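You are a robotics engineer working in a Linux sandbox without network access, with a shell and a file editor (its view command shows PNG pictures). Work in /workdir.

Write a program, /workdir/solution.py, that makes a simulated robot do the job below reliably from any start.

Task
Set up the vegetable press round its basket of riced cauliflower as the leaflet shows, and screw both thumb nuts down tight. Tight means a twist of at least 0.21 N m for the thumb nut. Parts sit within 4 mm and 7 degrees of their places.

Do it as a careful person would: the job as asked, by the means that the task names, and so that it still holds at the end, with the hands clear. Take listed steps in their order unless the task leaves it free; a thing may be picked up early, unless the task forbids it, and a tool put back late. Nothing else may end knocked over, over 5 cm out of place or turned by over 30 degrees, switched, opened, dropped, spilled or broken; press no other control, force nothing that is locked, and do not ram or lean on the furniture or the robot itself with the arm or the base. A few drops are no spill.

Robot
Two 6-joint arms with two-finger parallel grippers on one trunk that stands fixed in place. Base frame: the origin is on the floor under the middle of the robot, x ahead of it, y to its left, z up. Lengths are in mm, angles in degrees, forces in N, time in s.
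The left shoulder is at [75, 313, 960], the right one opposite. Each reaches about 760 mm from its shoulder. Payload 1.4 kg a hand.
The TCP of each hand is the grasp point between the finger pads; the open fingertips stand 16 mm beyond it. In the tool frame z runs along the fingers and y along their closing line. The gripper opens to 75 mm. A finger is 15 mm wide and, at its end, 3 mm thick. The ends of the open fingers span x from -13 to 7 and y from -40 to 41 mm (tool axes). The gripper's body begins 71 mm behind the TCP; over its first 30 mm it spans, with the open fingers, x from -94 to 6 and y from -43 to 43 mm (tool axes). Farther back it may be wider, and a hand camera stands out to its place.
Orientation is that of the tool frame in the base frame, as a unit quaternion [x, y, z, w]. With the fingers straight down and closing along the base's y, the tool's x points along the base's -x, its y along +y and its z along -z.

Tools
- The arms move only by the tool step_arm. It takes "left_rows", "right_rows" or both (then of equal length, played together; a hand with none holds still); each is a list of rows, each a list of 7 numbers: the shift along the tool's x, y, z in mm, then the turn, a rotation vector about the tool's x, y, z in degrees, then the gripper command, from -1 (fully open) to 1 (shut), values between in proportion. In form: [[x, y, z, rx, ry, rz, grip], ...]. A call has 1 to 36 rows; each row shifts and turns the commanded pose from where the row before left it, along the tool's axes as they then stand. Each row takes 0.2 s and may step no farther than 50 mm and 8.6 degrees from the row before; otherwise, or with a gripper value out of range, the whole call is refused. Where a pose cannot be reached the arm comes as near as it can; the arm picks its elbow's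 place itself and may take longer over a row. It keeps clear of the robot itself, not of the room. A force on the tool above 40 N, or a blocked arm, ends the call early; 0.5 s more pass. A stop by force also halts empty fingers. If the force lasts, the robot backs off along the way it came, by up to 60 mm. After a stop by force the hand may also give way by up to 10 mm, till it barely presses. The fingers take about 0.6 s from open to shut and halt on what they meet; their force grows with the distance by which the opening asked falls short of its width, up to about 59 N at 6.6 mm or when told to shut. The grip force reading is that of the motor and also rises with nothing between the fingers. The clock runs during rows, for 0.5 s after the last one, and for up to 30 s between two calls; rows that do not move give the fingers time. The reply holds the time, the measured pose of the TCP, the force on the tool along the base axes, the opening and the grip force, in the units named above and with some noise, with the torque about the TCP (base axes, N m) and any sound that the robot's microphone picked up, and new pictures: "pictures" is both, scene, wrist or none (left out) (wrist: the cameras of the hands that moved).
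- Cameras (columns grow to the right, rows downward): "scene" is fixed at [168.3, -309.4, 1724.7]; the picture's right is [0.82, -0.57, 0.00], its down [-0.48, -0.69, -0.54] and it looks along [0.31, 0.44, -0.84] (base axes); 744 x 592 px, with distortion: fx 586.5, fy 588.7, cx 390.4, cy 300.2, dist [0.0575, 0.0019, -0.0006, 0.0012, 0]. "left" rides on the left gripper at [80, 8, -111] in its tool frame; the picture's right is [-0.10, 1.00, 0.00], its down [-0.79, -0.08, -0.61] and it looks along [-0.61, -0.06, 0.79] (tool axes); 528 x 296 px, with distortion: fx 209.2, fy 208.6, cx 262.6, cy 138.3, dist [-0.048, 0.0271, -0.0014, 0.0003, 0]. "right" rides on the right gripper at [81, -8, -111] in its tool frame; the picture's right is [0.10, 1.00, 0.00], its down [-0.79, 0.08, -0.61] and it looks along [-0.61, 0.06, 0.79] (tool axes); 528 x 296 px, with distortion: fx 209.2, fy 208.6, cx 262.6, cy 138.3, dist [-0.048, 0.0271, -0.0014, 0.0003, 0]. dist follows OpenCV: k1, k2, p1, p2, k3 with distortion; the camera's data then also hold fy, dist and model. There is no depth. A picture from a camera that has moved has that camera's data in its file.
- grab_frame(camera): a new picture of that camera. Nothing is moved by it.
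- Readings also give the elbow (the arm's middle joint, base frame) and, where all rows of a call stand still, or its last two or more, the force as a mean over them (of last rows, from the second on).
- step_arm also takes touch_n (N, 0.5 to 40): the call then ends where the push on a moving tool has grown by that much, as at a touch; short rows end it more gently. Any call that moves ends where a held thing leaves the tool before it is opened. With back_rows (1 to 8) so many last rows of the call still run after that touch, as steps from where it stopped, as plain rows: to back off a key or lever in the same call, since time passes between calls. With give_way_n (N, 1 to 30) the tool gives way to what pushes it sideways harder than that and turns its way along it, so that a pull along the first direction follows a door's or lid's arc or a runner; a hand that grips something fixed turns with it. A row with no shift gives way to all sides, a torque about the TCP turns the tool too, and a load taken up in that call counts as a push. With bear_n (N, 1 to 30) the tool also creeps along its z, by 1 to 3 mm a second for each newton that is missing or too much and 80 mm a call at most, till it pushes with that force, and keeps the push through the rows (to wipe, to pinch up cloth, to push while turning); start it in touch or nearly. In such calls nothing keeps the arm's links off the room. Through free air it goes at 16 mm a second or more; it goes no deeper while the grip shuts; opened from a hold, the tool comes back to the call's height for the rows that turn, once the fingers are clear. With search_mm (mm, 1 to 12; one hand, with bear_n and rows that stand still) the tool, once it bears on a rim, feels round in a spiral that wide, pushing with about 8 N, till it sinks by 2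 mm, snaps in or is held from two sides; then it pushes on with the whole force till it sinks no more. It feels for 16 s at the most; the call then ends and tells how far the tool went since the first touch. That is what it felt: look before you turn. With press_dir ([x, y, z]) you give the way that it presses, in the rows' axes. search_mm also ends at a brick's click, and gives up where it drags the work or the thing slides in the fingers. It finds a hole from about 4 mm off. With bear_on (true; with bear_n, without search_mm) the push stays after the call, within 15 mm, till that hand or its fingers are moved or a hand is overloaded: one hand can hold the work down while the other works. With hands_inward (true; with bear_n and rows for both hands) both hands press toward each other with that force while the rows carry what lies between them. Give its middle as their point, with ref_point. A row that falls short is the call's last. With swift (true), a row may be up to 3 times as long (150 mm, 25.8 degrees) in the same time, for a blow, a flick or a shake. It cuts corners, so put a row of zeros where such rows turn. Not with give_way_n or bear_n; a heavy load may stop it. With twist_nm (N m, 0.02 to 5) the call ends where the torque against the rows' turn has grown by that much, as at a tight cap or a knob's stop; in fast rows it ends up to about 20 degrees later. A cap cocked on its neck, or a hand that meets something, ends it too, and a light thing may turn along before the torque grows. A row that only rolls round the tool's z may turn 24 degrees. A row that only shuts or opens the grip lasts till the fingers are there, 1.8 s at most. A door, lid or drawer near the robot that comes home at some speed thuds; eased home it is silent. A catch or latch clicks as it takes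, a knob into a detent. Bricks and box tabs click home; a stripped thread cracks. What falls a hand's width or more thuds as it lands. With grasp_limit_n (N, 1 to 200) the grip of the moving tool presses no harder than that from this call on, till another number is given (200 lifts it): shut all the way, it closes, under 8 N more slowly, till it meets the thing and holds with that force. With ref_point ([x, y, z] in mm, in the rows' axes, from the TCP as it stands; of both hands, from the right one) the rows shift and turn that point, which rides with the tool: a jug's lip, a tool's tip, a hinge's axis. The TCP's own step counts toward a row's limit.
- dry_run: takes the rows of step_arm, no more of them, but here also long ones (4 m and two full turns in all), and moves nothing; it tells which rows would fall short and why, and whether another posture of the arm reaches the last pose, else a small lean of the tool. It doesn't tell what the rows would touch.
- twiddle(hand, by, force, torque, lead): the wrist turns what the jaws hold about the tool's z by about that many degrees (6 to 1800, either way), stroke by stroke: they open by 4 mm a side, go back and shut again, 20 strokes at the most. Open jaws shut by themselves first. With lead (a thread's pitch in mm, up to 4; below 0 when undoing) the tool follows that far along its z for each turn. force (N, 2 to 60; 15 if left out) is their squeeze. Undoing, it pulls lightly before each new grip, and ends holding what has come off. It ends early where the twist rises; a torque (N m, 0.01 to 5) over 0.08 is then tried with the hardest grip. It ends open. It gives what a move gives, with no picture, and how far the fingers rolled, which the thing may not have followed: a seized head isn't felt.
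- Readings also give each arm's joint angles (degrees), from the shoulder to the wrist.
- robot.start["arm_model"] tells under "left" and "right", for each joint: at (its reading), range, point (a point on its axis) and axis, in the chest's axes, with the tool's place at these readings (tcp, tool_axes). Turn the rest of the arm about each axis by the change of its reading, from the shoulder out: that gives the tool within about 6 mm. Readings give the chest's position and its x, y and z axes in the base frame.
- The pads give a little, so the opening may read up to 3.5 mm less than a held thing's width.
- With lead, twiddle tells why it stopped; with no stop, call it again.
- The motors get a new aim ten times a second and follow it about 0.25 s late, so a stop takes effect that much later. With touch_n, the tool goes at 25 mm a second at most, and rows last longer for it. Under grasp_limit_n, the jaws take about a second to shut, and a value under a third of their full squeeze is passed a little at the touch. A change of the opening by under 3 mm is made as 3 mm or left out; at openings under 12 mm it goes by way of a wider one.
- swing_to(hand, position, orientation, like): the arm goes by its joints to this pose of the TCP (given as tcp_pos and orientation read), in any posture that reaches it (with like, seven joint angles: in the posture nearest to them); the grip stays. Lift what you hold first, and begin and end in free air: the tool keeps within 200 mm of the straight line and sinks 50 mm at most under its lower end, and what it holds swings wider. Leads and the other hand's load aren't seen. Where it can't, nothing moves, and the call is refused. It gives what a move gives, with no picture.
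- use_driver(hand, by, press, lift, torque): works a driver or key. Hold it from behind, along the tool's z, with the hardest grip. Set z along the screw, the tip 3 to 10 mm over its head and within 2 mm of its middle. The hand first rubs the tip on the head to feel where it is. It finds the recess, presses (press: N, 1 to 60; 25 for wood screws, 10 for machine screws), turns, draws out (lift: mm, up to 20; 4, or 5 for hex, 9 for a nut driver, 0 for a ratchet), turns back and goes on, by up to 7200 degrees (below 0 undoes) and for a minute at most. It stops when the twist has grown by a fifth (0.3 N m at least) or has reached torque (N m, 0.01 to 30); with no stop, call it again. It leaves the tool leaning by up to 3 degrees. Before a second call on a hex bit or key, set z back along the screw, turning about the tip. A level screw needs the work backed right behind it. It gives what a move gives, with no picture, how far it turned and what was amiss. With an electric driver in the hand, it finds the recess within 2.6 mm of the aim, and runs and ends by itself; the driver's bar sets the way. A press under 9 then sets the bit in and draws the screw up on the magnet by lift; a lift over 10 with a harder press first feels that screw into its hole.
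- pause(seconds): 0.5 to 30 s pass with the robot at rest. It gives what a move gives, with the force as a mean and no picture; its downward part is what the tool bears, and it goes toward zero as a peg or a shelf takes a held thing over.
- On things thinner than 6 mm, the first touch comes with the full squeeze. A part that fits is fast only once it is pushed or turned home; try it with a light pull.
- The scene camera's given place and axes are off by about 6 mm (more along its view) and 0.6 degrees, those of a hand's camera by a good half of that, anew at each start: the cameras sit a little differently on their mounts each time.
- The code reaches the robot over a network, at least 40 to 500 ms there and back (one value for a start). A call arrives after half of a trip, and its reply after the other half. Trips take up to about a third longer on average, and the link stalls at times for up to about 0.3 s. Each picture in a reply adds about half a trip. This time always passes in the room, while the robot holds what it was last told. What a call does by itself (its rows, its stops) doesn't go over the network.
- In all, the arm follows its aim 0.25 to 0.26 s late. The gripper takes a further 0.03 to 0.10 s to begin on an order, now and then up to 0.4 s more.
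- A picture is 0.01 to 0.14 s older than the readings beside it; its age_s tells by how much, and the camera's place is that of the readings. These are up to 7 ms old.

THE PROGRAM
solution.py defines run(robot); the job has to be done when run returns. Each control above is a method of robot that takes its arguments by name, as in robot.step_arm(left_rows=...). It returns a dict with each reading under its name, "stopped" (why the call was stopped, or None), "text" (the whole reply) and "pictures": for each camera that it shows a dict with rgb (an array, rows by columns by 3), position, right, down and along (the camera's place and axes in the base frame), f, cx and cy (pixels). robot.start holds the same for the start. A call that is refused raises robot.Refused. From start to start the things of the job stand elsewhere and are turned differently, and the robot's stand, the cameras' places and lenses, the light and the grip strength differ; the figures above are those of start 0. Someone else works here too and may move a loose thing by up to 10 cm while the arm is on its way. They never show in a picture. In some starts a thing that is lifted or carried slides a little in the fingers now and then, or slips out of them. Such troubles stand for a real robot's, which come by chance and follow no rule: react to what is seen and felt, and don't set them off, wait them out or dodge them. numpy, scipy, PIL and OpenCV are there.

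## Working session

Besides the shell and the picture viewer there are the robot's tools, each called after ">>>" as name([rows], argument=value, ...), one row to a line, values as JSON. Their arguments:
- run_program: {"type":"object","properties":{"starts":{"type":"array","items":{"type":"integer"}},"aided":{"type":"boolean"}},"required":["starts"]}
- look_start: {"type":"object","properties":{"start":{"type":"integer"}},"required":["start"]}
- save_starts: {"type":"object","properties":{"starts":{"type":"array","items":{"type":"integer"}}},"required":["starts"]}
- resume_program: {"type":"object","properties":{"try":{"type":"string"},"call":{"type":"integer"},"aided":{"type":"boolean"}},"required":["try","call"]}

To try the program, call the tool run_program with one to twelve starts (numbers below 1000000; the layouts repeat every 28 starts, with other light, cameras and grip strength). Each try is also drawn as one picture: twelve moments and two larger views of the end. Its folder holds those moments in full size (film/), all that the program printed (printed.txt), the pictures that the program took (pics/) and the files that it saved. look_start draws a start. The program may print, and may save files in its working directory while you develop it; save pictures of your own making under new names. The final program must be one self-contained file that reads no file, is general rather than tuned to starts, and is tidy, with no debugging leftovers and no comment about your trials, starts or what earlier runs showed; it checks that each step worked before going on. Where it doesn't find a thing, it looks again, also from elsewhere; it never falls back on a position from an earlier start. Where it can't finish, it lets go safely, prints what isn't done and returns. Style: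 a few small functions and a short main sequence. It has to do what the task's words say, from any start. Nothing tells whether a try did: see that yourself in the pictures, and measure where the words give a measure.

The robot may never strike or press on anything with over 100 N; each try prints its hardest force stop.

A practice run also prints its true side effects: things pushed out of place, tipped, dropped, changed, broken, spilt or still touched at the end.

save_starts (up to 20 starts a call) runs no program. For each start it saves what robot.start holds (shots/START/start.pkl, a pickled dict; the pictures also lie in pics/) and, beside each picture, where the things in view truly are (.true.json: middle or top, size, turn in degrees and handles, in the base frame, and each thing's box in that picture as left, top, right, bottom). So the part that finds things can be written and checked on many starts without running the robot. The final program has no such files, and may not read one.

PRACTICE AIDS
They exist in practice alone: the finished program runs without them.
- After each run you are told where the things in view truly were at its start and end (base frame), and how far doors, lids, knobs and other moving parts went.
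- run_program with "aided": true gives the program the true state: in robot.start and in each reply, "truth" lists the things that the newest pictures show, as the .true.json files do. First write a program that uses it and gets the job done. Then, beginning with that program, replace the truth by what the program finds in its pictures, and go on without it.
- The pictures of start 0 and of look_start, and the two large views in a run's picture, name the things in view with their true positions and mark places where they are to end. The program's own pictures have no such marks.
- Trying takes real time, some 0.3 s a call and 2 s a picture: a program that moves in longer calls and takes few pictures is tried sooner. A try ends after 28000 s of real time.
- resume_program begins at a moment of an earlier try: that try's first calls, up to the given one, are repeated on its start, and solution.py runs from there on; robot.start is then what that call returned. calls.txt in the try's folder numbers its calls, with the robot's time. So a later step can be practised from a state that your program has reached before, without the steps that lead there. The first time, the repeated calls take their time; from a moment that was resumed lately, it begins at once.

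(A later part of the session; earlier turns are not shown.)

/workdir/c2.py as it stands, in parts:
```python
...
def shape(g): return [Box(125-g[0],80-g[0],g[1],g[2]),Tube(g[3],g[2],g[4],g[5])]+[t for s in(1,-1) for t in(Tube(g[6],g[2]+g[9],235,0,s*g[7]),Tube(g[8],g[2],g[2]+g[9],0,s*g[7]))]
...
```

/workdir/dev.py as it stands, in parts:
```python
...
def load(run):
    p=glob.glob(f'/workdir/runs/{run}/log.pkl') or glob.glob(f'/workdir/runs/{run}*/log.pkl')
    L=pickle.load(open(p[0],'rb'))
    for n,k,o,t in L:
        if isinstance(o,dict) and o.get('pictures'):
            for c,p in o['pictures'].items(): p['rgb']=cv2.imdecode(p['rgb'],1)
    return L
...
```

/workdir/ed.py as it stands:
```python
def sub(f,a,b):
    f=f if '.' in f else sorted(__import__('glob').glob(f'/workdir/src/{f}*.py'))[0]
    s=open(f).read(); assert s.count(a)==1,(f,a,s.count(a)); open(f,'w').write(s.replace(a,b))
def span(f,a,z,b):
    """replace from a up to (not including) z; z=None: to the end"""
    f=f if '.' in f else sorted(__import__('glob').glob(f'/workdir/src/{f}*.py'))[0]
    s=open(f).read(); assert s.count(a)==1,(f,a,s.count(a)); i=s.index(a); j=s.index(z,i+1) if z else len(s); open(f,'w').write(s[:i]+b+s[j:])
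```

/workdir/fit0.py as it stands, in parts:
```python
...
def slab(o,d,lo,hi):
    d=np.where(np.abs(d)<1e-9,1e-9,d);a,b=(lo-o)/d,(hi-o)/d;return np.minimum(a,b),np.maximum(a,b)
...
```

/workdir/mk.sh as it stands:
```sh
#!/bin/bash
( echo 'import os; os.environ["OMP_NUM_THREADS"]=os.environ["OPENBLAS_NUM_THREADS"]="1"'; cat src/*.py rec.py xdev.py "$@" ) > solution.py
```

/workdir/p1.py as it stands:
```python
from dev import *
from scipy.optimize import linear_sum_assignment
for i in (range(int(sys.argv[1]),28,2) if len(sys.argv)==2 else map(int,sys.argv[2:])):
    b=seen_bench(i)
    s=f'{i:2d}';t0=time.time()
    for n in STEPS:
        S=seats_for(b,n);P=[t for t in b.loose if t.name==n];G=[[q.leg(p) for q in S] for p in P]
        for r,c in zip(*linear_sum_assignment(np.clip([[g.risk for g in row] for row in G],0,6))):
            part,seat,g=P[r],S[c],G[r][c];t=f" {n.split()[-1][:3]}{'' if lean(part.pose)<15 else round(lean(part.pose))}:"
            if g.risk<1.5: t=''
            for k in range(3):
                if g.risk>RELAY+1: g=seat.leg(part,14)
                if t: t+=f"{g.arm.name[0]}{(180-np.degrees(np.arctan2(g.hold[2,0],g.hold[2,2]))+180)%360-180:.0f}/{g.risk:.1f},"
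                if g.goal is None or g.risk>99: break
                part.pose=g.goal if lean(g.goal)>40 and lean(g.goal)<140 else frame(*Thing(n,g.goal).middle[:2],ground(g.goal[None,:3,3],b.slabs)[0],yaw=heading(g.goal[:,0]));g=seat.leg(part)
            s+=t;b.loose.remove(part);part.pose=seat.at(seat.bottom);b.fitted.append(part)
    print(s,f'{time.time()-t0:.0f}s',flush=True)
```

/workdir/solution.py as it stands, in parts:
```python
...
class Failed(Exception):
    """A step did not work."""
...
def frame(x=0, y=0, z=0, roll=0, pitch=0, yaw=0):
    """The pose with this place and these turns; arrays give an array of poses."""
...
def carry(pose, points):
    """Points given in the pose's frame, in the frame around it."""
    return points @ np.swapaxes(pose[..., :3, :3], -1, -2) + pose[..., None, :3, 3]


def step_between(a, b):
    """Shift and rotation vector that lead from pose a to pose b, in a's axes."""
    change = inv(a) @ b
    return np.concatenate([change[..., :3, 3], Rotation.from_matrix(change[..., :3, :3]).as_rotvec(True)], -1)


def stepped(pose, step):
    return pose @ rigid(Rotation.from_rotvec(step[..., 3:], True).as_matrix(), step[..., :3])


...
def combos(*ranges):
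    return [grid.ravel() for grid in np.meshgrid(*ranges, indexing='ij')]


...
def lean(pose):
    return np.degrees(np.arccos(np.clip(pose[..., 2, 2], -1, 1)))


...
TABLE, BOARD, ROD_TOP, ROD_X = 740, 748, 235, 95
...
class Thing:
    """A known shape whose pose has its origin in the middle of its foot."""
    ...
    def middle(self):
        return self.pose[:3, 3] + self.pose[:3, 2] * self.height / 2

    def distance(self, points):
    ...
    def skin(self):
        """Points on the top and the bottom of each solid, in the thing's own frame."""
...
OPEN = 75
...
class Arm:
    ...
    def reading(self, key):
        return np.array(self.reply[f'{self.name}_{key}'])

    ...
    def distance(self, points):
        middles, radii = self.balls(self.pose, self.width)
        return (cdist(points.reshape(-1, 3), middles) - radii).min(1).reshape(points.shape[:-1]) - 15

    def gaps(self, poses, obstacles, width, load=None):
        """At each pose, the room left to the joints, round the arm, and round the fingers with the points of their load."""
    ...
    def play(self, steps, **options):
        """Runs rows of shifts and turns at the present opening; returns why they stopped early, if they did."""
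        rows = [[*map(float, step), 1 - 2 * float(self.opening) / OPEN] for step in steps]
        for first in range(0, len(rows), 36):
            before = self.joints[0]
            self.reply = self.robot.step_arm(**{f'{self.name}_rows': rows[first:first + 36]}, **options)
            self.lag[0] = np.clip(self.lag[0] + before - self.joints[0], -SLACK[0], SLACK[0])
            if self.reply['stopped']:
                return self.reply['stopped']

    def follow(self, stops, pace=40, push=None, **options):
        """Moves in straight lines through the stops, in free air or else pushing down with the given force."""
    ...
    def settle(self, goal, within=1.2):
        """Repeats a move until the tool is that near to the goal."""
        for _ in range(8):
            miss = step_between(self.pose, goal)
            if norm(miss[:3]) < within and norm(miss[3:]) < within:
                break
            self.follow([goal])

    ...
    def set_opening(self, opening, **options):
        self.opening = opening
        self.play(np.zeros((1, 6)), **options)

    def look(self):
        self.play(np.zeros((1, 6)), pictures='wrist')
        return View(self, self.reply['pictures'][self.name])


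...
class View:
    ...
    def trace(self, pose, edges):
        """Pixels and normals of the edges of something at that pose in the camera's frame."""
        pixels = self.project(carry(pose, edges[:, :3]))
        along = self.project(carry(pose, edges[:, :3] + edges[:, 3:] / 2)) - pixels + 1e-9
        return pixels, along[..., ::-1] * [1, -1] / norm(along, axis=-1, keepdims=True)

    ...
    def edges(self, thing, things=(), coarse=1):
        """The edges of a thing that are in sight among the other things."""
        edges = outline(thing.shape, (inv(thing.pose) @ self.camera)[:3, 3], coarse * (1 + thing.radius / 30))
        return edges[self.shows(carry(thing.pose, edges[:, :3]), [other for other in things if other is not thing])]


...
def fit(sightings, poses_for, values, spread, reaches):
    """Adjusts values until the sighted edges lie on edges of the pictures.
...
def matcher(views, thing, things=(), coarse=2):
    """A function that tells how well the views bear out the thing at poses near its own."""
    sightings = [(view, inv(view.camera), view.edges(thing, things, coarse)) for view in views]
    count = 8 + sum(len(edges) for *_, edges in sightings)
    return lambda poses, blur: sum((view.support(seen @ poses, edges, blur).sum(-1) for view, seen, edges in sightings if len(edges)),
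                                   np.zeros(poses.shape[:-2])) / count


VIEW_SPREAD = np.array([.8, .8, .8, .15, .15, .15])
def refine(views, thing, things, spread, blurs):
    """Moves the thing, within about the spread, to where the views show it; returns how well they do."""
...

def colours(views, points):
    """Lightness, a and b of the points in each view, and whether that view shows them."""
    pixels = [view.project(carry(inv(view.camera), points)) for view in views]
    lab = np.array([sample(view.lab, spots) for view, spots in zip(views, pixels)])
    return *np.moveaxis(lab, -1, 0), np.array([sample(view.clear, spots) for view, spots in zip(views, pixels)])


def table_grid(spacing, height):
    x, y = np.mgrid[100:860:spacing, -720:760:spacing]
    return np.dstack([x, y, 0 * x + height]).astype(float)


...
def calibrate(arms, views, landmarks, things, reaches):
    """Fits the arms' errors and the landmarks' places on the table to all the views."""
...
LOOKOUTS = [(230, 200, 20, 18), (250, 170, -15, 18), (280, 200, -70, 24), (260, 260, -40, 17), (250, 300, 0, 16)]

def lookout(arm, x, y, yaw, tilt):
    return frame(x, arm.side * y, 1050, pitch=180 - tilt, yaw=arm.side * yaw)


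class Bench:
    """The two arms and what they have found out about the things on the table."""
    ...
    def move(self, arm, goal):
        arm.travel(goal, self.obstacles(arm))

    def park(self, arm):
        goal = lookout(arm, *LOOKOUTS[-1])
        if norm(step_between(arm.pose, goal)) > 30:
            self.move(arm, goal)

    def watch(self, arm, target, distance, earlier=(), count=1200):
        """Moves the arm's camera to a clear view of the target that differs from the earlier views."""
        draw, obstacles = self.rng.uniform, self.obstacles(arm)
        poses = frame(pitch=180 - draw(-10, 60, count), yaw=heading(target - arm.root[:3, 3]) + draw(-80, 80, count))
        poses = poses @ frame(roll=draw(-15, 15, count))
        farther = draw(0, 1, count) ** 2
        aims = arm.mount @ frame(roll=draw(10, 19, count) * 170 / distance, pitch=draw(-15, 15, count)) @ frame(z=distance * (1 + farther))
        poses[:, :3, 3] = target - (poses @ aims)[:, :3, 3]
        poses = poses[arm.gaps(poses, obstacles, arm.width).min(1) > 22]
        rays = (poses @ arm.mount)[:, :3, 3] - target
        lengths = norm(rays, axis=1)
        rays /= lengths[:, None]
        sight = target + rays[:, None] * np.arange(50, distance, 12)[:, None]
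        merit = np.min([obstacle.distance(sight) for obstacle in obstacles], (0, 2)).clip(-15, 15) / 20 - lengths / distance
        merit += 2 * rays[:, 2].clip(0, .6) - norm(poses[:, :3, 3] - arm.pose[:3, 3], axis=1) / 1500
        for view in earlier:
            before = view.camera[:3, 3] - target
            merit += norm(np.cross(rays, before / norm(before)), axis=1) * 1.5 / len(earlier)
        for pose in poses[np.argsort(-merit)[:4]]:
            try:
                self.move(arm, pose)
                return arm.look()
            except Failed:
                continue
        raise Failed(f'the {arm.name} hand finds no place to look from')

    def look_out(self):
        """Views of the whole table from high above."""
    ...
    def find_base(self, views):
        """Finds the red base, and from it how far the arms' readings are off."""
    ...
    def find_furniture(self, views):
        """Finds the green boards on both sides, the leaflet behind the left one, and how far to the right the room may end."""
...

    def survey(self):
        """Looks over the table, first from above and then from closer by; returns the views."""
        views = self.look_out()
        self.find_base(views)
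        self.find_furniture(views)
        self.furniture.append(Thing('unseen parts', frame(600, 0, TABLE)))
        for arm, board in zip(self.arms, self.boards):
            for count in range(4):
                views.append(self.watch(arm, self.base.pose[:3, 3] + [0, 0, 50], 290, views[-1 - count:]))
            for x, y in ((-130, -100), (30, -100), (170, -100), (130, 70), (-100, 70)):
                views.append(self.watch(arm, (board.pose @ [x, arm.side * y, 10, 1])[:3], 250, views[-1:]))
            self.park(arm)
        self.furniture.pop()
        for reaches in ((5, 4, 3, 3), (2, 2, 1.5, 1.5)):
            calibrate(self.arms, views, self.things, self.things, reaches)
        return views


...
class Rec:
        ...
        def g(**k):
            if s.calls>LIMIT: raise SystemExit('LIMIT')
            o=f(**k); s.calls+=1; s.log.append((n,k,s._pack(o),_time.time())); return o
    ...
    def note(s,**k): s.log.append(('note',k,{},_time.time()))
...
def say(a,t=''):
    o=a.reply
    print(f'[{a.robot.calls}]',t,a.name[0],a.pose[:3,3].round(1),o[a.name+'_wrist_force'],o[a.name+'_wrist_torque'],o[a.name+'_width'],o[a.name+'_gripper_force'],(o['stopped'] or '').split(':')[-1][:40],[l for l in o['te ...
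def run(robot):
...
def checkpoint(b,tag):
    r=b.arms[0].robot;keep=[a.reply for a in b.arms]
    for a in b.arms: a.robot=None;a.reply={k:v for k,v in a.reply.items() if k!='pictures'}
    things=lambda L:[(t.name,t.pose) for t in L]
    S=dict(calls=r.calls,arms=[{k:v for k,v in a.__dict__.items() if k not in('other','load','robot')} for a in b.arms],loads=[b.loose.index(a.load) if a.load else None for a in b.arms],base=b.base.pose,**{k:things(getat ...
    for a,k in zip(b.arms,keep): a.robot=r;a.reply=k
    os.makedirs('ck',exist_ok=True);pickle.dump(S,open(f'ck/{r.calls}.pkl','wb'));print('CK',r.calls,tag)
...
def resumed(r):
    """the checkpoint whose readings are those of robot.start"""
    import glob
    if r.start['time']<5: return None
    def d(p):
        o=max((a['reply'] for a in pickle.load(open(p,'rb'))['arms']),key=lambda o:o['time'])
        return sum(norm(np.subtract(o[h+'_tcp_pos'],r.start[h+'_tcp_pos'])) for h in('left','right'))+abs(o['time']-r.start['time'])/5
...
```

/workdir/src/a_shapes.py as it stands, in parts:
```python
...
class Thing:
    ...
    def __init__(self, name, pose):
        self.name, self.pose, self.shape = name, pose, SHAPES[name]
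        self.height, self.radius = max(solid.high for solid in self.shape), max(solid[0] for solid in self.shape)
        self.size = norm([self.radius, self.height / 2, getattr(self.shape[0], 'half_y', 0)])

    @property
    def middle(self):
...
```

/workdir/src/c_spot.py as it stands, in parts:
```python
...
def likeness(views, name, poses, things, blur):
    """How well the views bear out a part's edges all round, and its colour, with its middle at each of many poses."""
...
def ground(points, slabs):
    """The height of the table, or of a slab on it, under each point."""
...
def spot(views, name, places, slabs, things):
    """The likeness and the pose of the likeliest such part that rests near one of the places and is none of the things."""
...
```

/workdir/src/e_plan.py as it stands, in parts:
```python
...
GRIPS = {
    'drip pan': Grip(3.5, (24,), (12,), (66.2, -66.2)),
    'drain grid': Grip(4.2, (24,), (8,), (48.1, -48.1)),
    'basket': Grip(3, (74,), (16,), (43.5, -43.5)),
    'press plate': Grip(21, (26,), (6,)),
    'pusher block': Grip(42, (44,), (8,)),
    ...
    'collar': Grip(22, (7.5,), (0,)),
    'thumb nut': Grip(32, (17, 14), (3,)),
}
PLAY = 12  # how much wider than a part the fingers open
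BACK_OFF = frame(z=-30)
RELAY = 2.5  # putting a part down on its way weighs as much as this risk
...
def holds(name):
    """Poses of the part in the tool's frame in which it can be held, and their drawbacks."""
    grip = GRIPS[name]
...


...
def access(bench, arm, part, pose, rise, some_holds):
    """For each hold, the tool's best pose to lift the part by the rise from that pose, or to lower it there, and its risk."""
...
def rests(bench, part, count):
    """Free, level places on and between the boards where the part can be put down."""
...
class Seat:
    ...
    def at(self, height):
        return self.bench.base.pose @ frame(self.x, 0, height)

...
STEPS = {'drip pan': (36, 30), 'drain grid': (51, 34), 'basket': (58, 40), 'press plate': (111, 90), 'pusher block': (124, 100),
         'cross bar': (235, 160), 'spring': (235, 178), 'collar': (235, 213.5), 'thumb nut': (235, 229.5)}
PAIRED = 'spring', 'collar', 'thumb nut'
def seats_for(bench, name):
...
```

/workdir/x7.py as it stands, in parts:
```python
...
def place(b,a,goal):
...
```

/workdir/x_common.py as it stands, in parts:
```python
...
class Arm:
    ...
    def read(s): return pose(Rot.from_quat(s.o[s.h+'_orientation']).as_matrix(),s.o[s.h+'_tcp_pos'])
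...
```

```bash
cd /workdir && python3 - <<'E'
from ed import *
# sight: anchoring
sub('c_si',"""def colours(views, points):""",'''def anchor(view, landmarks, things):
    """Corrects the pose of the view's camera by where the landmarks appear."""
    camera, poses = view.camera, np.array([landmark.pose for landmark in landmarks])
    view.error = fit([(view, view.edges(landmark, things)) for landmark in landmarks], lambda error: inv(stepped(camera, error)) @ poses,
                     np.zeros(6), VIEW_SPREAD, (4, 4, 3, 2, 1.5, 1.5))


def colours(views, points):''')
sub('b',"""            if self.reply['stopped']:
                return self.reply['stopped']
""","""            self.check_load()
            if self.reply['stopped']:
                return self.reply['stopped']

    def check_load(self):
        if part := self.load:
            part.pose = self.pose @ self.hold
            if self.width < GRIPS[part.name].width / 3:
                self.load = None
                raise Failed(f'the {part.name} has slipped out of the fingers')
""")
span('d',"    def park(self, arm):","    def watch(",'''    def park(self, arm):
        """Takes the arm up and back, and aside if the press stands before it."""
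        aside = np.clip((arm.side * self.base.pose[1, 3] - 80) / 3, 0, 60)
        goal = arm.root @ frame(yaw=arm.side * aside) @ inv(arm.root) @ lookout(arm, *LOOKOUTS[-1])
        if norm(step_between(arm.pose, goal)) > 30:
            self.move(arm, goal)

    def nearer_arm(self, point):
        """The arm that is nearer to the point, with the other one out of its way."""
        arm = self.arms[int(point[1] < 0)]
        self.park(arm.other)
        return arm

''')
sub('d',"poses = poses[arm.gaps(poses, obstacles, arm.width).min(1) > 22]","poses = poses[(arm.gaps(poses, obstacles, OPEN).min(1) > 22) & (poses[:, 2, 3] > TABLE + 75)]")
sub('d',"""                self.move(arm, pose)
                return arm.look()""","""                self.move(arm, pose)
                if arm.opening < OPEN:
                    arm.set_opening(OPEN)
                return arm.look()""")
span('d',"    def survey(self):",None,'''    def look_over(self, arm, board):
        """Views of a board and of the table round it."""
        views = []
        for x, y in ((-130, -100), (30, -100), (170, -100), (130, 70), (0, 150), (-110, 80)):
            views.append(self.watch(arm, (board.pose @ [x, arm.side * y, 10, 1])[:3], 250, views[-1:]))
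        self.park(arm)
        return views

    def survey(self):
        """Looks over the table, first from above and then from closer by, and finds all the parts."""
        views = self.look_out()
        self.find_base(views)
        self.find_furniture(views)
        self.furniture.append(Thing('unseen parts', frame(600, 0, TABLE)))
        for arm, board in zip(self.arms, self.boards):
            for count in range(4):
                views.append(self.watch(arm, self.base.pose[:3, 3] + [0, 0, 50], 290, views[-1 - count:]))
            views += self.look_over(arm, board)
        self.furniture.pop()
        for reaches in ((5, 4, 3, 3), (2, 2, 1.5, 1.5)):
            calibrate(self.arms, views, self.things, self.things, reaches)
        guesses = [self.guess(name, views, self.places) for name in LOOKS for _ in range(1 + (name in PAIRED))]
        for likely, part in guesses:
            if likely < SURE:
                self.locate(part, views)

    @property
    def places(self):
        """Points all over the part of the table where things may lie."""
        grid = table_grid(7, TABLE)
        return grid[np.min([slab.distance(grid) for slab in self.slabs], 0) < 150]

    def guess(self, name, views, places):
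        """Adds the likeliest such part near the places to the loose ones; returns its likeness and the part."""
        likely, pose = spot(views, name, places, self.slabs, self.furniture + self.things)
        self.loose.append(Thing(name, pose))
        return likely, self.loose[-1]

    def circle_round(self, target, distance):
        """Two views of the target from different sides."""
        arm = self.nearer_arm(target)
        first = self.watch(arm, target, distance)
        return [first, self.watch(arm, target, distance, [first])]

    def inspect(self, part):
        """Looks closely at a part and corrects its pose; returns the views if they bear it out."""
        views, others = self.circle_round(part.middle, part.viewing_distance), self.furniture + [thing for thing in self.things if thing is not part]
        refine(views, part, others, LOOSE_SPREAD, (4, 3, 2, 1))
        guesses = [(likeness(views, part.name, part.pose[None] @ frame(z=part.height / 2), others, 1)[0], part.pose),
                   spot(views, part.name, part.middle + self.rng.normal(0, 25, (1500, 3)), self.slabs, others)]
        likely, part.pose = max(guesses, key=lambda guess: guess[0])
        refine(views, part, others, LOOSE_SPREAD / 2, (2, 1, 1))
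        return views if likely > LIKELY else None

    def locate(self, part, views=()):
        """Returns close views of the part. If it isn't where it was, it is sought in the given views, then nearby, then everywhere."""
        places, last_seen = self.places, [*part.middle[:2], TABLE + 20]
        for attempt in range(9):
            if close_views := self.inspect(part):
                return close_views
            self.loose.remove(part)
            if attempt:
                places = places[norm(places[:, :2] - part.middle[:2], axis=1) > 40]
            if not views:
                views = self.circle_round(np.array(last_seen), 300)
            elif attempt in (2, 5):
                views = [view for board in self.boards for view in self.look_over(self.nearer_arm(board.middle - self.base.middle), board)]
            part.pose = spot(views, part.name, places, self.slabs, self.furniture + self.things)[1]
            self.loose.append(part)
        raise Failed(f'the {part.name} is not to be found')
''')
sub('d',"""

def lookout(""","""SURE, LIKELY = .55, .4  # likeness of a part from afar that needs no closer look, and from close by that shows it is there
LOOSE_SPREAD = np.array([4, 4, 2, 3, 3, 3])


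def lookout(""")
sub('a',"""getattr(self.shape[0], 'half_y', 0)])
""","""getattr(self.shape[0], 'half_y', 0)])
        self.viewing_distance = 165 + .7 * self.radius
""")
E
cat > src/f_work.py <<'E'


# ---------------------------------------------------------------- handling the parts

HELD_SPREAD = np.array([4, 4, 4, 5, 5, 3])
PUSH = 3.5  # N with which a part is eased into its place


def take(bench, arm, part, hold, views):
    """Grips the part in that hold, after a last look from the hand itself, and lifts it."""
    width = GRIPS[part.name].width
    tool = access(bench, arm, part, part.pose, 30, hold[None])[0][0]
    grasp = inv(part.pose) @ tool
    bench.park(arm.other)
    arm.set_opening(width + PLAY)
    bench.move(arm, tool @ BACK_OFF)
    view = arm.look()
    refine(views + [view], part, bench.things, LOOSE_SPREAD / 2, (2, 1, 1))
    if matcher([view], part, bench.things)(part.pose, 1) < .15:
        raise Failed(f'the {part.name} is no longer where it was')
    tool = part.pose @ grasp
    arm.settle(tool @ frame(z=-22))
    arm.follow([tool], pace=4)
    if norm(step_between(arm.pose, tool)[:3]) > 7:
        raise Failed(f'the fingers do not get round the {part.name}')
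    arm.settle(tool)
    arm.set_opening(0)
    if abs(arm.width - width) > 2 + width / 10:
        raise Failed(f'the fingers have not got hold of the {part.name}')
    arm.load, arm.hold = part, frame(*step_between(arm.pose, tool)[:3] * [1, 0, 1]) @ hold
    arm.follow([frame(z=30) @ tool], pace=10)


def let_go(arm):
    """Opens the fingers a little and draws them back."""
    width, arm.load = max(arm.width, GRIPS[arm.load.name].width if arm.load else 0), None
    if not arm.opening:
        arm.set_opening(min(width + PLAY, OPEN))
    arm.follow([arm.pose @ BACK_OFF], pace=10)


def lower(arm, tool, step):
    """Lowers the load step by step towards that pose of the tool, easing it on where it sticks; returns the way that is left."""
    left, push = (arm.pose - tool)[2, 3], 0
    while left > 1:
        arm.follow([frame(z=left - 2 if push else max(left - step, -1.5)) @ tool], pace=2, push=push)
        before, left = left, min(left, (arm.pose - tool)[2, 3])
        stuck = left > before - 1
        if stuck and push:
            break
        push = PUSH * stuck
    if arm.push:
        arm.follow([frame(z=left - 1) @ tool], push=0)
    return left


def put_down(bench, arm, goal):
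    """Sets the load down on the table or on a board, about as the goal tells."""
    points = carry(goal, arm.load.skin())
    tool = frame(z=(ground(points, bench.slabs) - points[:, 2]).max()) @ goal @ inv(arm.hold)
    bench.move(arm, frame(z=30) @ tool)
    arm.settle(frame(z=8) @ tool)
    lower(arm, tool, 4)
    let_go(arm)


def align(bench, arm, goal):
    """Brings the load to the goal over the press, by both hands' views of the load and the press."""
    part = arm.load
    bench.move(arm, frame(z=10) @ goal @ inv(arm.hold))
    for attempt in range(4):
        own = arm.look()
        views = [arm.other.look() if attempt else bench.watch(arm.other, part.pose[:3, 3], part.viewing_distance + 20, [own]), own]
        for view in views:
            anchor(view, [bench.base], bench.things)
        before = part.pose
        if refine(views, part, bench.things, HELD_SPREAD / (1 + attempt), (6, 4, 3, 2, 1, 1)) < .2:
            raise Failed(f'the {part.name} cannot be made out in the fingers')
        change, arm.hold = step_between(before, part.pose), inv(arm.pose) @ part.pose
        arm.settle(goal @ inv(arm.hold))
        if attempt and abs(change).max() < 2:
            break
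    bench.park(arm.other)


def feel_in(arm, tool, depth, reach):
    """Tries the likeliest spots round that pose of the tool, one by one, until the load sinks in by the depth; returns the pose that did it."""
    shifts = np.stack(combos(*2 * [np.arange(-4, 4.1, .25) * reach]), 1)
    odds, drift = np.exp(-norm(shifts, axis=1) / reach), np.zeros(2)
    for _ in range(25):
        shift = shifts[(np.exp(-(cdist(shifts, shifts) / reach) ** 2) @ odds).argmax()]
        above = frame(*(shift - drift)) @ tool
        arm.settle(frame(z=3) @ above, 1)
        left = lower(arm, frame(z=-depth - 2) @ above, 5)
        reached = (arm.pose - tool)[:2, 3]
        if left < 2:
            return frame(*reached) @ tool
        arm.follow([frame(z=4) @ above], push=0)
        if (arm.pose - tool)[2, 3] < -1:
            return frame(*reached) @ tool
        odds *= 1 - .85 * np.exp(-(norm(shifts - reached, axis=1) / reach) ** 4)
        drift += (reached - shift) / 2
    raise Failed(f'the {arm.load.name} does not go in')


def set_in(bench, arm, seat):
    """Lowers the load into its seat as far as the hand can follow it, and lets go."""
    part = arm.load
    tool = access(bench, arm, part, seat.at(seat.safe), seat.rise, arm.hold[None])[0][0]
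    mouth = frame(z=seat.mouth - seat.safe) @ tool @ arm.hold
    align(bench, arm, frame(z=8) @ mouth)
    depth = seat.mouth - seat.bottom
    tool = feel_in(arm, mouth @ inv(arm.hold), min(7, .65 * depth), 1.5)
    way = frame(z=-np.linspace(0, depth, 16)) @ tool
    free = (arm.gaps(np.array([way, way @ BACK_OFF]), bench.obstacles(arm), arm.width + PLAY) > [6, 6, 0]).all((0, 2))
    lower(arm, frame(z=-max(depth * (free.cumprod().sum() - 1) / 15, seat.mouth - seat.safe)) @ tool, 7)
    let_go(arm)


def check_seat(bench, part, seat):
    """Looks whether the part sits in its place."""
    part.pose = place = seat.at(seat.bottom)
    views = bench.circle_round(part.middle, part.viewing_distance + 20)
    for view in views:
        anchor(view, [bench.base], bench.things)
    match = refine(views, part, bench.things, LOOSE_SPREAD * [.5, .5, 2, .7, .7, .3], (4, 3, 2, 1))
    if match < .2 or norm(part.pose[:3, 3] - place[:3, 3]) > 5 or lean(part.pose) > 6:
        raise Failed(f'the {part.name} does not sit in its place')
    part.pose = place


def fit_part(bench, part, seat):
    """Gets a loose part into its seat, by way of other places where one hold will not do."""
    for _ in range(8):
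        try:
            views = bench.locate(part)
            leg = seat.leg(part)
            if leg.risk > RELAY + .5:
                leg = seat.leg(part, 14)
            if leg.risk == np.inf:
                raise Failed(f'neither hand can take the {part.name} to its place')
            take(bench, leg.arm, part, leg.hold, views)
            if leg.goal is not None:
                put_down(bench, leg.arm, leg.goal)
                continue
            set_in(bench, leg.arm, seat)
            check_seat(bench, part, seat)
            bench.loose.remove(part)
            return bench.fitted.append(part)
        except Failed as trouble:
            print(f'Trying again: {trouble}.')
            free_hands(bench)
    raise Failed(f'the {part.name} could not be fitted')


def free_hands(bench):
    """Puts down whatever a hand still holds."""
    for arm in bench.arms:
        if part := arm.load:
            arm.follow([frame(z=15) @ arm.pose], pace=5)
            tools, risks = zip(*(access(bench, arm, part, rest, 30, arm.hold[None]) for rest in rests(bench, part, 20)))
            put_down(bench, arm, tools[np.argmin(risks)][0] @ arm.hold)
        elif arm.opening < OPEN:
            let_go(arm)


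def fit_parts(bench, name):
    """Does one step of the leaflet; of a pair, each part goes to the rod that suits it better."""
    parts, seats = [part for part in bench.loose if part.name == name], seats_for(bench, name)
    if len(seats) > 1:
        seats = min(seats, seats[::-1], key=lambda order: sum(min(seat.leg(part).risk, 2 * RELAY) for part, seat in zip(parts, order)))
    for part, seat in zip(parts, seats):
        fit_part(bench, part, seat)


# ---------------------------------------------------------------- the thumb nuts

PITCH, THREAD = 1.25, 8.75  # the rods' pitch, and how far a nut runs down until it is tight
TIGHT = .5  # N m as read, which leaves room for the joints' friction


def swing(bench, arm, nut):
    """The longest run of poses, 5 degrees apart, in which the hand can turn the nut clockwise."""
    some_holds, drawbacks = holds(nut.name)
    tools = frame(*nut.pose[:3, 3], yaw=np.arange(0, -720, -5)) @ inv(some_holds)[:, None]
    obstacles = [thing for thing in bench.furniture + bench.things if thing is not nut]
    free = (arm.gaps(np.array([tools, frame(z=-THREAD) @ tools]), obstacles, GRIPS[nut.name].width + PLAY) > [30, 15, 3]).all((0, -1))
    runs = free.cumsum(1) - np.maximum.accumulate(free.cumsum(1) * ~free, 1)
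    best, last = np.unravel_index((runs - 30 * drawbacks[:, None]).argmax(), runs.shape)
    return tools[best, last + 1 - runs[best, last]:last + 1]


def stroke(arm, way, step):
    """Grips the nut and turns it along the way, feeling the twist after each step; returns the poses passed and whether it is tight."""
    width = GRIPS['thumb nut'].width
    arm.settle(way[0], 1.5)
    arm.set_opening(0)
    if abs(arm.width - width) > 5:
        raise Failed('the fingers have not got hold of the thumb nut')
    for end in range(1 + step, len(way) + 1, step):
        arm.follow(way[end - step:end], push=0)
        if tight := arm.reading('wrist_torque')[2] > TIGHT:
            break
    arm.set_opening(width + PLAY)
    return way[:end], tight


def screw(bench, nut, travel, gently):
    """Turns the nut down, stroke by stroke, by that travel or until it is tight; tells whether it is."""
    arm, way = max(((arm, swing(bench, arm, nut)) for arm in bench.arms), key=lambda choice: len(choice[1]))
    if len(way) < 6:
        raise Failed('neither hand has room to turn the thumb nut')
    passed, tight, poses_left = way[:len(way) // 2], False, int(travel / PITCH * 72)
    bench.park(arm.other)
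    arm.set_opening(GRIPS[nut.name].width + PLAY)
    bench.move(arm, passed[-1] @ BACK_OFF)
    while poses_left > 4 and not tight:
        arm.follow(passed[::-1])
        passed, tight = stroke(arm, way[:poses_left], 2 if gently else len(way[1:poses_left]))
        down, poses_left = frame(z=(1 - len(passed)) * PITCH / 72), poses_left + 1 - len(passed)
        way, passed, nut.pose = down @ way, down @ passed, down @ nut.pose
    let_go(arm)
    return tight


def tighten_nuts(bench):
    """Runs both nuts down to their collars, so that the bar stays level, and then screws each one tight."""
    nuts = [part for part in bench.fitted if part.name == 'thumb nut']
    for nut in nuts:
        screw(bench, nut, THREAD - 2, gently=False)
    for nut in nuts:
        if not screw(bench, nut, 7, gently=True):
            raise Failed('a thumb nut does not get tight')
E
cat > main.txt <<'E'


# ---------------------------------------------------------------- the job

def run(robot):
    bench = Bench(robot)
    try:
        bench.survey()
        for name in STEPS:
            fit_parts(bench, name)
        tighten_nuts(bench)
    except Failed as trouble:
        print(f'Not done: {trouble}.')
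    for arm in bench.arms:
        bench.park(arm)
E
cat > y1.py <<'E'
# instrumented full run
LIMIT=3500
import sys
_out=open('trace.txt','w');R=None
def T(*a):
    print(f'[{R.calls}]',*a,file=_out,flush=True)
_print=print
def print(*a,**k):
    if 'file' not in k: T(*a);a=(f'[{R.calls}]',)+a
    if a[1:2]!=('CK',) or 'file' in k: _print(*a,**k)
def shot(tag,v,*things):
    R.note(shot=tag,call=v.call,items=[(t.name,inv(v.camera)@t.pose) for t in things])
def wrap(owner,name):
    def deco(g):
        f=getattr(owner,name) if owner else globals()[name]
        h=lambda *a,**k:g(f,*a,**k)
        setattr(owner,name,h) if owner else globals().__setitem__(name,h)
    return deco
@wrap(Arm,'look')
def _(f,a):
    v=f(a);v.call=len(R.log)-1;return v
@wrap(None,'spot')
def _(f,views,name,places,*a):
    r=f(views,name,places,*a);T('   spot',name,len(views),len(places),round(r[0],2),Thing(name,r[1]).middle.round(),round(lean(r[1])));return r
@wrap(None,'refine')
def _(f,views,part,things,spread,blurs):
    who=sys._getframe(2).f_code.co_name;p=part.pose;m=f(views,part,things,spread,blurs)
    T('   refine',who,round(m,2),np.array([matcher([v],part,things)(part.pose,1) for v in views]),'d',(part.pose-p)[:3,3].round(1),step_between(p,part.pose)[3:].round(1),'lean',round(lean(part.pose),1),*(['err']+[v.error[:3].round(1) for v in views] if views[0].error.any() else []))
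    if who!='inspect' or len(blurs)==3:
        for v in views[-1 if who=='take' else 0:]: shot(who,v,part,*([t for t in things if t.name=='base'] if v.error.any() else []))
    return m
@wrap(None,'take')
def _(f,b,a,part,hold,views):
    T(' take',part.name,a.name,'tilt',round((270-np.degrees(np.arctan2(hold[2,0],hold[2,2])))%360-90),part.middle.round(),round(lean(part.pose)));f(b,a,part,hold,views);T('   width',a.width,(a.hold-hold)[:3,3].round(1))
@wrap(None,'lower')
def _(f,a,tool,step):
    c=R.calls;z=(a.pose-tool)[2,3];r=f(a,tool,step);T('   lower',sys._getframe(2).f_code.co_name,round(z,1),'left',round(r,1),R.calls-c,'calls',(a.pose-tool)[:3,3].round(1),(a.pose@a.hold)[:3,3].round(1));return r
@wrap(None,'stroke')
def _(f,a,way,step):
    c=len(R.log);r=f(a,way,step);T('   stroke',a.name,round(180-lean(way[0])),len(r[0])*5,r[1],*[f"{o[a.name+'_wrist_torque'][2]:.2f}" for n,k,o,t in R.log[c:] if o and o[a.name+'_gripper_force']>20]);return r
@wrap(Arm,'play')
def _(f,a,*x,**k):
    try: return f(a,*x,**k)
    finally:
        s=[l for l in a.reply['text'].split('\n') if l and not l.startswith(('left','right','chest','time','pic'))]
        if s: T('   !',s)
def main(r):
    global R;R=r;b=resumed(r)
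    try:
        if not b: b=Bench(r);b.survey();checkpoint(b,'survey')
        for name in STEPS:
            if any(t.name==name for t in b.loose): T('==',name);fit_parts(b,name);checkpoint(b,name)
            if name==LAST: break
        else: tighten_nuts(b)
        print('done')
    except Failed as trouble: print(f'Not done: {trouble}.')
    for a in b.arms: b.park(a)
LAST=None
E
./mk.sh y1.py; python3 -c "import ast;ast.parse(open('solution.py').read())"
```

```text
(no output)
```

>>> run_program(starts=[1,2,4,6])

```text
start 1: the program crashed; ended at 645 s after 368 calls; force stops 0; side effects: none; picture: runs/027_start1/film.png
truly, at the start (base frame, mm): press base middle [387.0, 136.0, 857.0], turned -163.0 degrees; drip pan middle [418.0, 478.0, 760.0], turned -83.0 degrees; drain grid middle [197.0, 507.0, 760.0], turned 146.0 degrees; press basket middle [521.0, -193.0, 785.0], turned -73.0 degrees; press plate middle [351.0, -166.0, 765.0], turned -84.0 degrees; pusher block middle [247.0, 306.0, 778.0], turned -83.0 degrees; cross bar middle [383.0, -334.0, 755.0], turned -88.0 degrees; spring middle [459.0, 305.0, 766.0], turned 94.0 degrees; spring collar middle [394.0, 299.0, 752.0], turned 45.0 degrees; spring middle [642.0, -45.0, 758.0], turned 20.0 degrees; spring collar middle [435.0, -22.0, 750.0], turned 90.0 degrees; thumb nut middle [327.0, 311.0, 758.0], turned -83.0 degrees; thumb nut middle [269.0, -48.0, 758.0], turned 10.0 degrees; parts board middle [345.0, 414.0, 751.0], turned -83.0 degrees; parts board middle [416.0, -165.0, 751.0], turned -84.0 degrees; press leaflet middle [620.0, 486.0, 873.0], turned -82.0 degrees
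truly, at the end (base frame, mm): press base middle [387.0, 136.0, 857.0], turned -163.0 degrees; drip pan middle [386.0, 135.0, 782.0], turned -150.0 degrees; drain grid middle [387.0, 135.0, 786.0], turned 49.0 degrees; press basket middle [388.0, 135.0, 817.0], turned -57.0 degrees; press plate middle [386.0, 135.0, 847.0], turned -72.0 degrees; pusher block middle [385.0, 135.0, 870.0], turned 51.0 degrees; cross bar middle [387.0, 136.0, 909.0], turned 17.0 degrees; spring middle [459.0, 305.0, 766.0], turned 94.0 degrees; spring collar middle [394.0, 299.0, 752.0], turned 45.0 degrees; spring middle [642.0, -45.0, 758.0], turned 20.0 degrees; spring collar middle [435.0, -22.0, 750.0], turned 90.0 degrees; thumb nut middle [327.0, 311.0, 758.0], turned -83.0 degrees; parts board middle [416.0, -165.0, 751.0], turned -84.0 degrees; parts board middle [345.0, 414.0, 751.0], turned -83.0 degrees; press leaflet middle [620.0, 486.0, 873.0], turned -82.0 degrees
[368] Trying again: the right hand finds no place to look from.
[368] Trying again: the right hand finds no place to look from.
[368] Trying again: the right hand finds no place to look from.
[368] Trying again: the right hand finds no place to look from.
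[368] Trying again: the right hand finds no place to look from.
[368] Trying again: the right hand finds no place to look from.
[368] Trying again: the right hand finds no place to look from.
[368] Trying again: the right hand finds no place to look from.
[368] Not done: the spring could not be fitted.
Traceback (most recent call last):
  File "solution.py", line 1346, in run
    try: main(r)
         ~~~~^^^
  File "solution.py", line 1433, in main
    for a in b.arms: b.park(a)
                     ~~~~~~^^^
  File "solution.py", line 822, in park
    self.move(arm, goal)
    ~~~~~~~~~^^^^^^^^^^^
  File "solution.py", line 815, in move
    arm.travel(goal, self.obstacles(arm))
    ~~~~~~~~~~^^^^^^^^^^^^^^^^^^^^^^^^^^^
  File "solution.py", line 374, in travel
    if self.follow(self.route(goal, obstacles)):
                   ~~~~~~~~~~^^^^^^^^^^^^^^^^^
  File "solution.py", line 329, in route
    raise Failed(f'no free way for the {self.name} arm')
<run_path>.Failed: no free way for the right arm

start 2: the program ran to its end; ended at 2009 s after 1020 calls; force stops 0; side effects: none; picture: runs/027_start2/film.png
truly, at the start (base frame, mm): press base middle [451.0, 33.0, 857.0], turned -88.0 degrees; drip pan middle [502.0, 382.0, 760.0], turned -88.0 degrees; drain grid middle [298.0, 433.0, 760.0], turned -144.0 degrees; press basket middle [525.0, -257.0, 785.0], turned -88.0 degrees; press plate middle [375.0, -262.0, 765.0], turned -88.0 degrees; pusher block middle [310.0, 261.0, 778.0], turned -148.0 degrees; cross bar middle [492.0, -413.0, 756.0], turned -43.0 degrees; spring middle [575.0, 260.0, 766.0], turned -116.0 degrees; spring collar middle [447.0, 204.0, 752.0], turned 0.0 degrees; spring middle [606.0, -225.0, 758.0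], turned -9.0 degrees; spring collar middle [483.0, -164.0, 752.0], turned -88.0 degrees; thumb nut middle [396.0, 224.0, 758.0], turned -88.0 degrees; thumb nut middle [410.0, -142.0, 758.0], turned -47.0 degrees; parts board middle [441.0, -265.0, 751.0], turned -88.0 degrees; parts board middle [423.0, 325.0, 751.0], turned -88.0 degrees; press leaflet middle [699.0, 326.0, 873.0], turned -89.0 degrees
truly, at the end (base frame, mm): press base middle [451.0, 33.0, 857.0], turned -88.0 degrees; drip pan middle [450.0, 33.0, 782.0], turned -165.0 degrees; drain grid middle [450.0, 33.0, 785.0], turned 32.0 degrees; press basket middle [450.0, 33.0, 816.0], turned -14.0 degrees; press plate middle [449.0, 33.0, 846.0], turned -25.0 degrees; pusher block middle [449.0, 33.0, 869.0], turned -59.0 degrees; cross bar middle [450.0, 33.0, 908.0], turned 92.0 degrees; spring middle [447.0, 129.0, 934.0], turned -141.0 degrees; spring collar middle [446.0, 127.0, 957.0], turned 59.0 degrees; spring middle [454.0, -62.0, 935.0], turned 12.0 degrees; spring collar middle [455.0, -63.0, 957.0], turned -148.0 degrees; thumb nut middle [447.0, 128.0, 972.0], turned 161.0 degrees; thumb nut middle [455.0, -62.0, 972.0], turned -55.0 degrees; parts board middle [423.0, 325.0, 751.0], turned -88.0 degrees; parts board middle [441.0, -265.0, 751.0], turned -88.0 degrees
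[471] Trying again: the fingers do not get round the spring.
[554] Trying again: the fingers do not get round the collar.
[1019] done

start 4: the program ran to its end; ended at 1861 s after 1161 calls; force stops 0; side effects: none; picture: runs/027_start4/film.png
truly, at the start (base frame, mm): press base middle [442.0, 77.0, 857.0], turned -159.0 degrees; drip pan middle [541.0, 431.0, 760.0], turned -86.0 degrees; drain grid middle [325.0, 455.0, 760.0], turned 107.0 degrees; press basket middle [676.0, -193.0, 783.0], turned -58.0 degrees; press plate middle [438.0, -217.0, 765.0], turned -86.0 degrees; pusher block middle [373.0, 296.0, 778.0], turned -145.0 degrees; cross bar middle [568.0, -347.0, 757.0], turned -82.0 degrees; spring middle [552.0, 306.0, 766.0], turned -92.0 degrees; spring collar middle [387.0, 225.0, 750.0], turned 57.0 degrees; spring middle [678.0, -56.0, 758.0], turned -52.0 degrees; spring collar middle [415.0, -109.0, 752.0], turned 178.0 degrees; thumb nut middle [441.0, 269.0, 758.0], turned -86.0 degrees; thumb nut middle [483.0, -87.0, 758.0], turned 100.0 degrees; parts board middle [464.0, 371.0, 751.0], turned -86.0 degrees; parts board middle [503.0, -218.0, 751.0], turned -86.0 degrees
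truly, at the end (base frame, mm): press base middle [442.0, 77.0, 857.0], turned -159.0 degrees; drip pan middle [442.0, 77.0, 782.0], turned -42.0 degrees; drain grid middle [442.0, 76.0, 785.0], turned 150.0 degrees; press basket middle [442.0, 76.0, 816.0], turned 33.0 degrees; press plate middle [443.0, 77.0, 846.0], turned 58.0 degrees; pusher block middle [443.0, 78.0, 869.0], turned -141.0 degrees; cross bar middle [442.0, 77.0, 908.0], turned 21.0 degrees; spring middle [531.0, 112.0, 935.0], turned -116.0 degrees; spring collar middle [532.0, 112.0, 957.0], turned 104.0 degrees; spring middle [355.0, 43.0, 935.0], turned -32.0 degrees; spring collar middle [353.0, 42.0, 957.0], turned 175.0 degrees; thumb nut middle [531.0, 112.0, 972.0], turned -145.0 degrees; thumb nut middle [354.0, 43.0, 972.0], turned -13.0 degrees; parts board middle [464.0, 371.0, 751.0], turned -86.0 degrees; parts board middle [497.0, -212.0, 751.0], turned -84.0 degrees
[196] Trying again: the fingers have not got hold of the basket.
[215] Trying again: the fingers do not get round the basket.
[231] Trying again: the fingers have not got hold of the basket.
[246] Trying again: the fingers do not get round the basket.
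[428] Trying again: the fingers do not get round the cross bar.
[514] Trying again: the fingers do not get round the spring.
[532] Trying again: the fingers do not get round the spring.
[1160] done

start 6: the program ran to its end; ended at 873 s after 460 calls; force stops 0; side effects: press block is still touched; picture: runs/027_start6/film.png
truly, at the start (base frame, mm): press base middle [391.0, 107.0, 857.0], turned -81.0 degrees; drip pan middle [426.0, 460.0, 760.0], turned -87.0 degrees; drain grid middle [215.0, 468.0, 760.0], turned 38.0 degrees; press basket middle [611.0, -138.0, 777.0], turned -46.0 degrees; press plate middle [315.0, -186.0, 765.0], turned -87.0 degrees; pusher block middle [197.0, 312.0, 778.0], turned -27.0 degrees; cross bar middle [467.0, -354.0, 754.0], turned 163.0 degrees; spring middle [468.0, 277.0, 766.0], turned -110.0 degrees; spring collar middle [413.0, 294.0, 752.0], turned 107.0 degrees; spring middle [463.0, -206.0, 766.0], turned 91.0 degrees; spring collar middle [432.0, -86.0, 752.0], turned -33.0 degrees; thumb nut middle [357.0, 303.0, 758.0], turned 119.0 degrees; thumb nut middle [361.0, -74.0, 758.0], turned 11.0 degrees; parts board middle [380.0, -187.0, 751.0], turned -87.0 degrees; parts board middle [349.0, 400.0, 751.0], turned -87.0 degrees
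truly, at the end (base frame, mm): press base middle [391.0, 107.0, 857.0], turned -81.0 degrees; drip pan middle [390.0, 107.0, 782.0], turned 144.0 degrees; drain grid middle [390.0, 108.0, 786.0], turned -51.0 degrees; press basket middle [390.0, 109.0, 817.0], turned -25.0 degrees; press plate middle [390.0, 108.0, 847.0], turned 0.0 degrees; pusher block middle [252.0, 336.0, 1039.0], turned -37.0 degrees; cross bar middle [467.0, -354.0, 754.0], turned 163.0 degrees; spring middle [468.0, 277.0, 766.0], turned -110.0 degrees; spring collar middle [413.0, 294.0, 752.0], turned 107.0 degrees; spring middle [463.0, -206.0, 766.0], turned 91.0 degrees; spring collar middle [432.0, -86.0, 752.0], turned -33.0 degrees; thumb nut middle [357.0, 303.0, 758.0], turned 119.0 degrees; thumb nut middle [361.0, -74.0, 758.0], turned 11.0 degrees; parts board middle [349.0, 400.0, 751.0], turned -87.0 degrees; parts board middle [380.0, -187.0, 751.0], turned -87.0 degrees
[197] Trying again: the drain grid has slipped out of the fingers.
[330] Trying again: the press plate has slipped out of the fingers.
[353] Trying again: the press plate has slipped out of the fingers.
[372] Trying again: the fingers do not get round the press plate.
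[457] Trying again: the pusher block cannot be made out in the fingers.
[458] Not done: no free way for the left arm.
```

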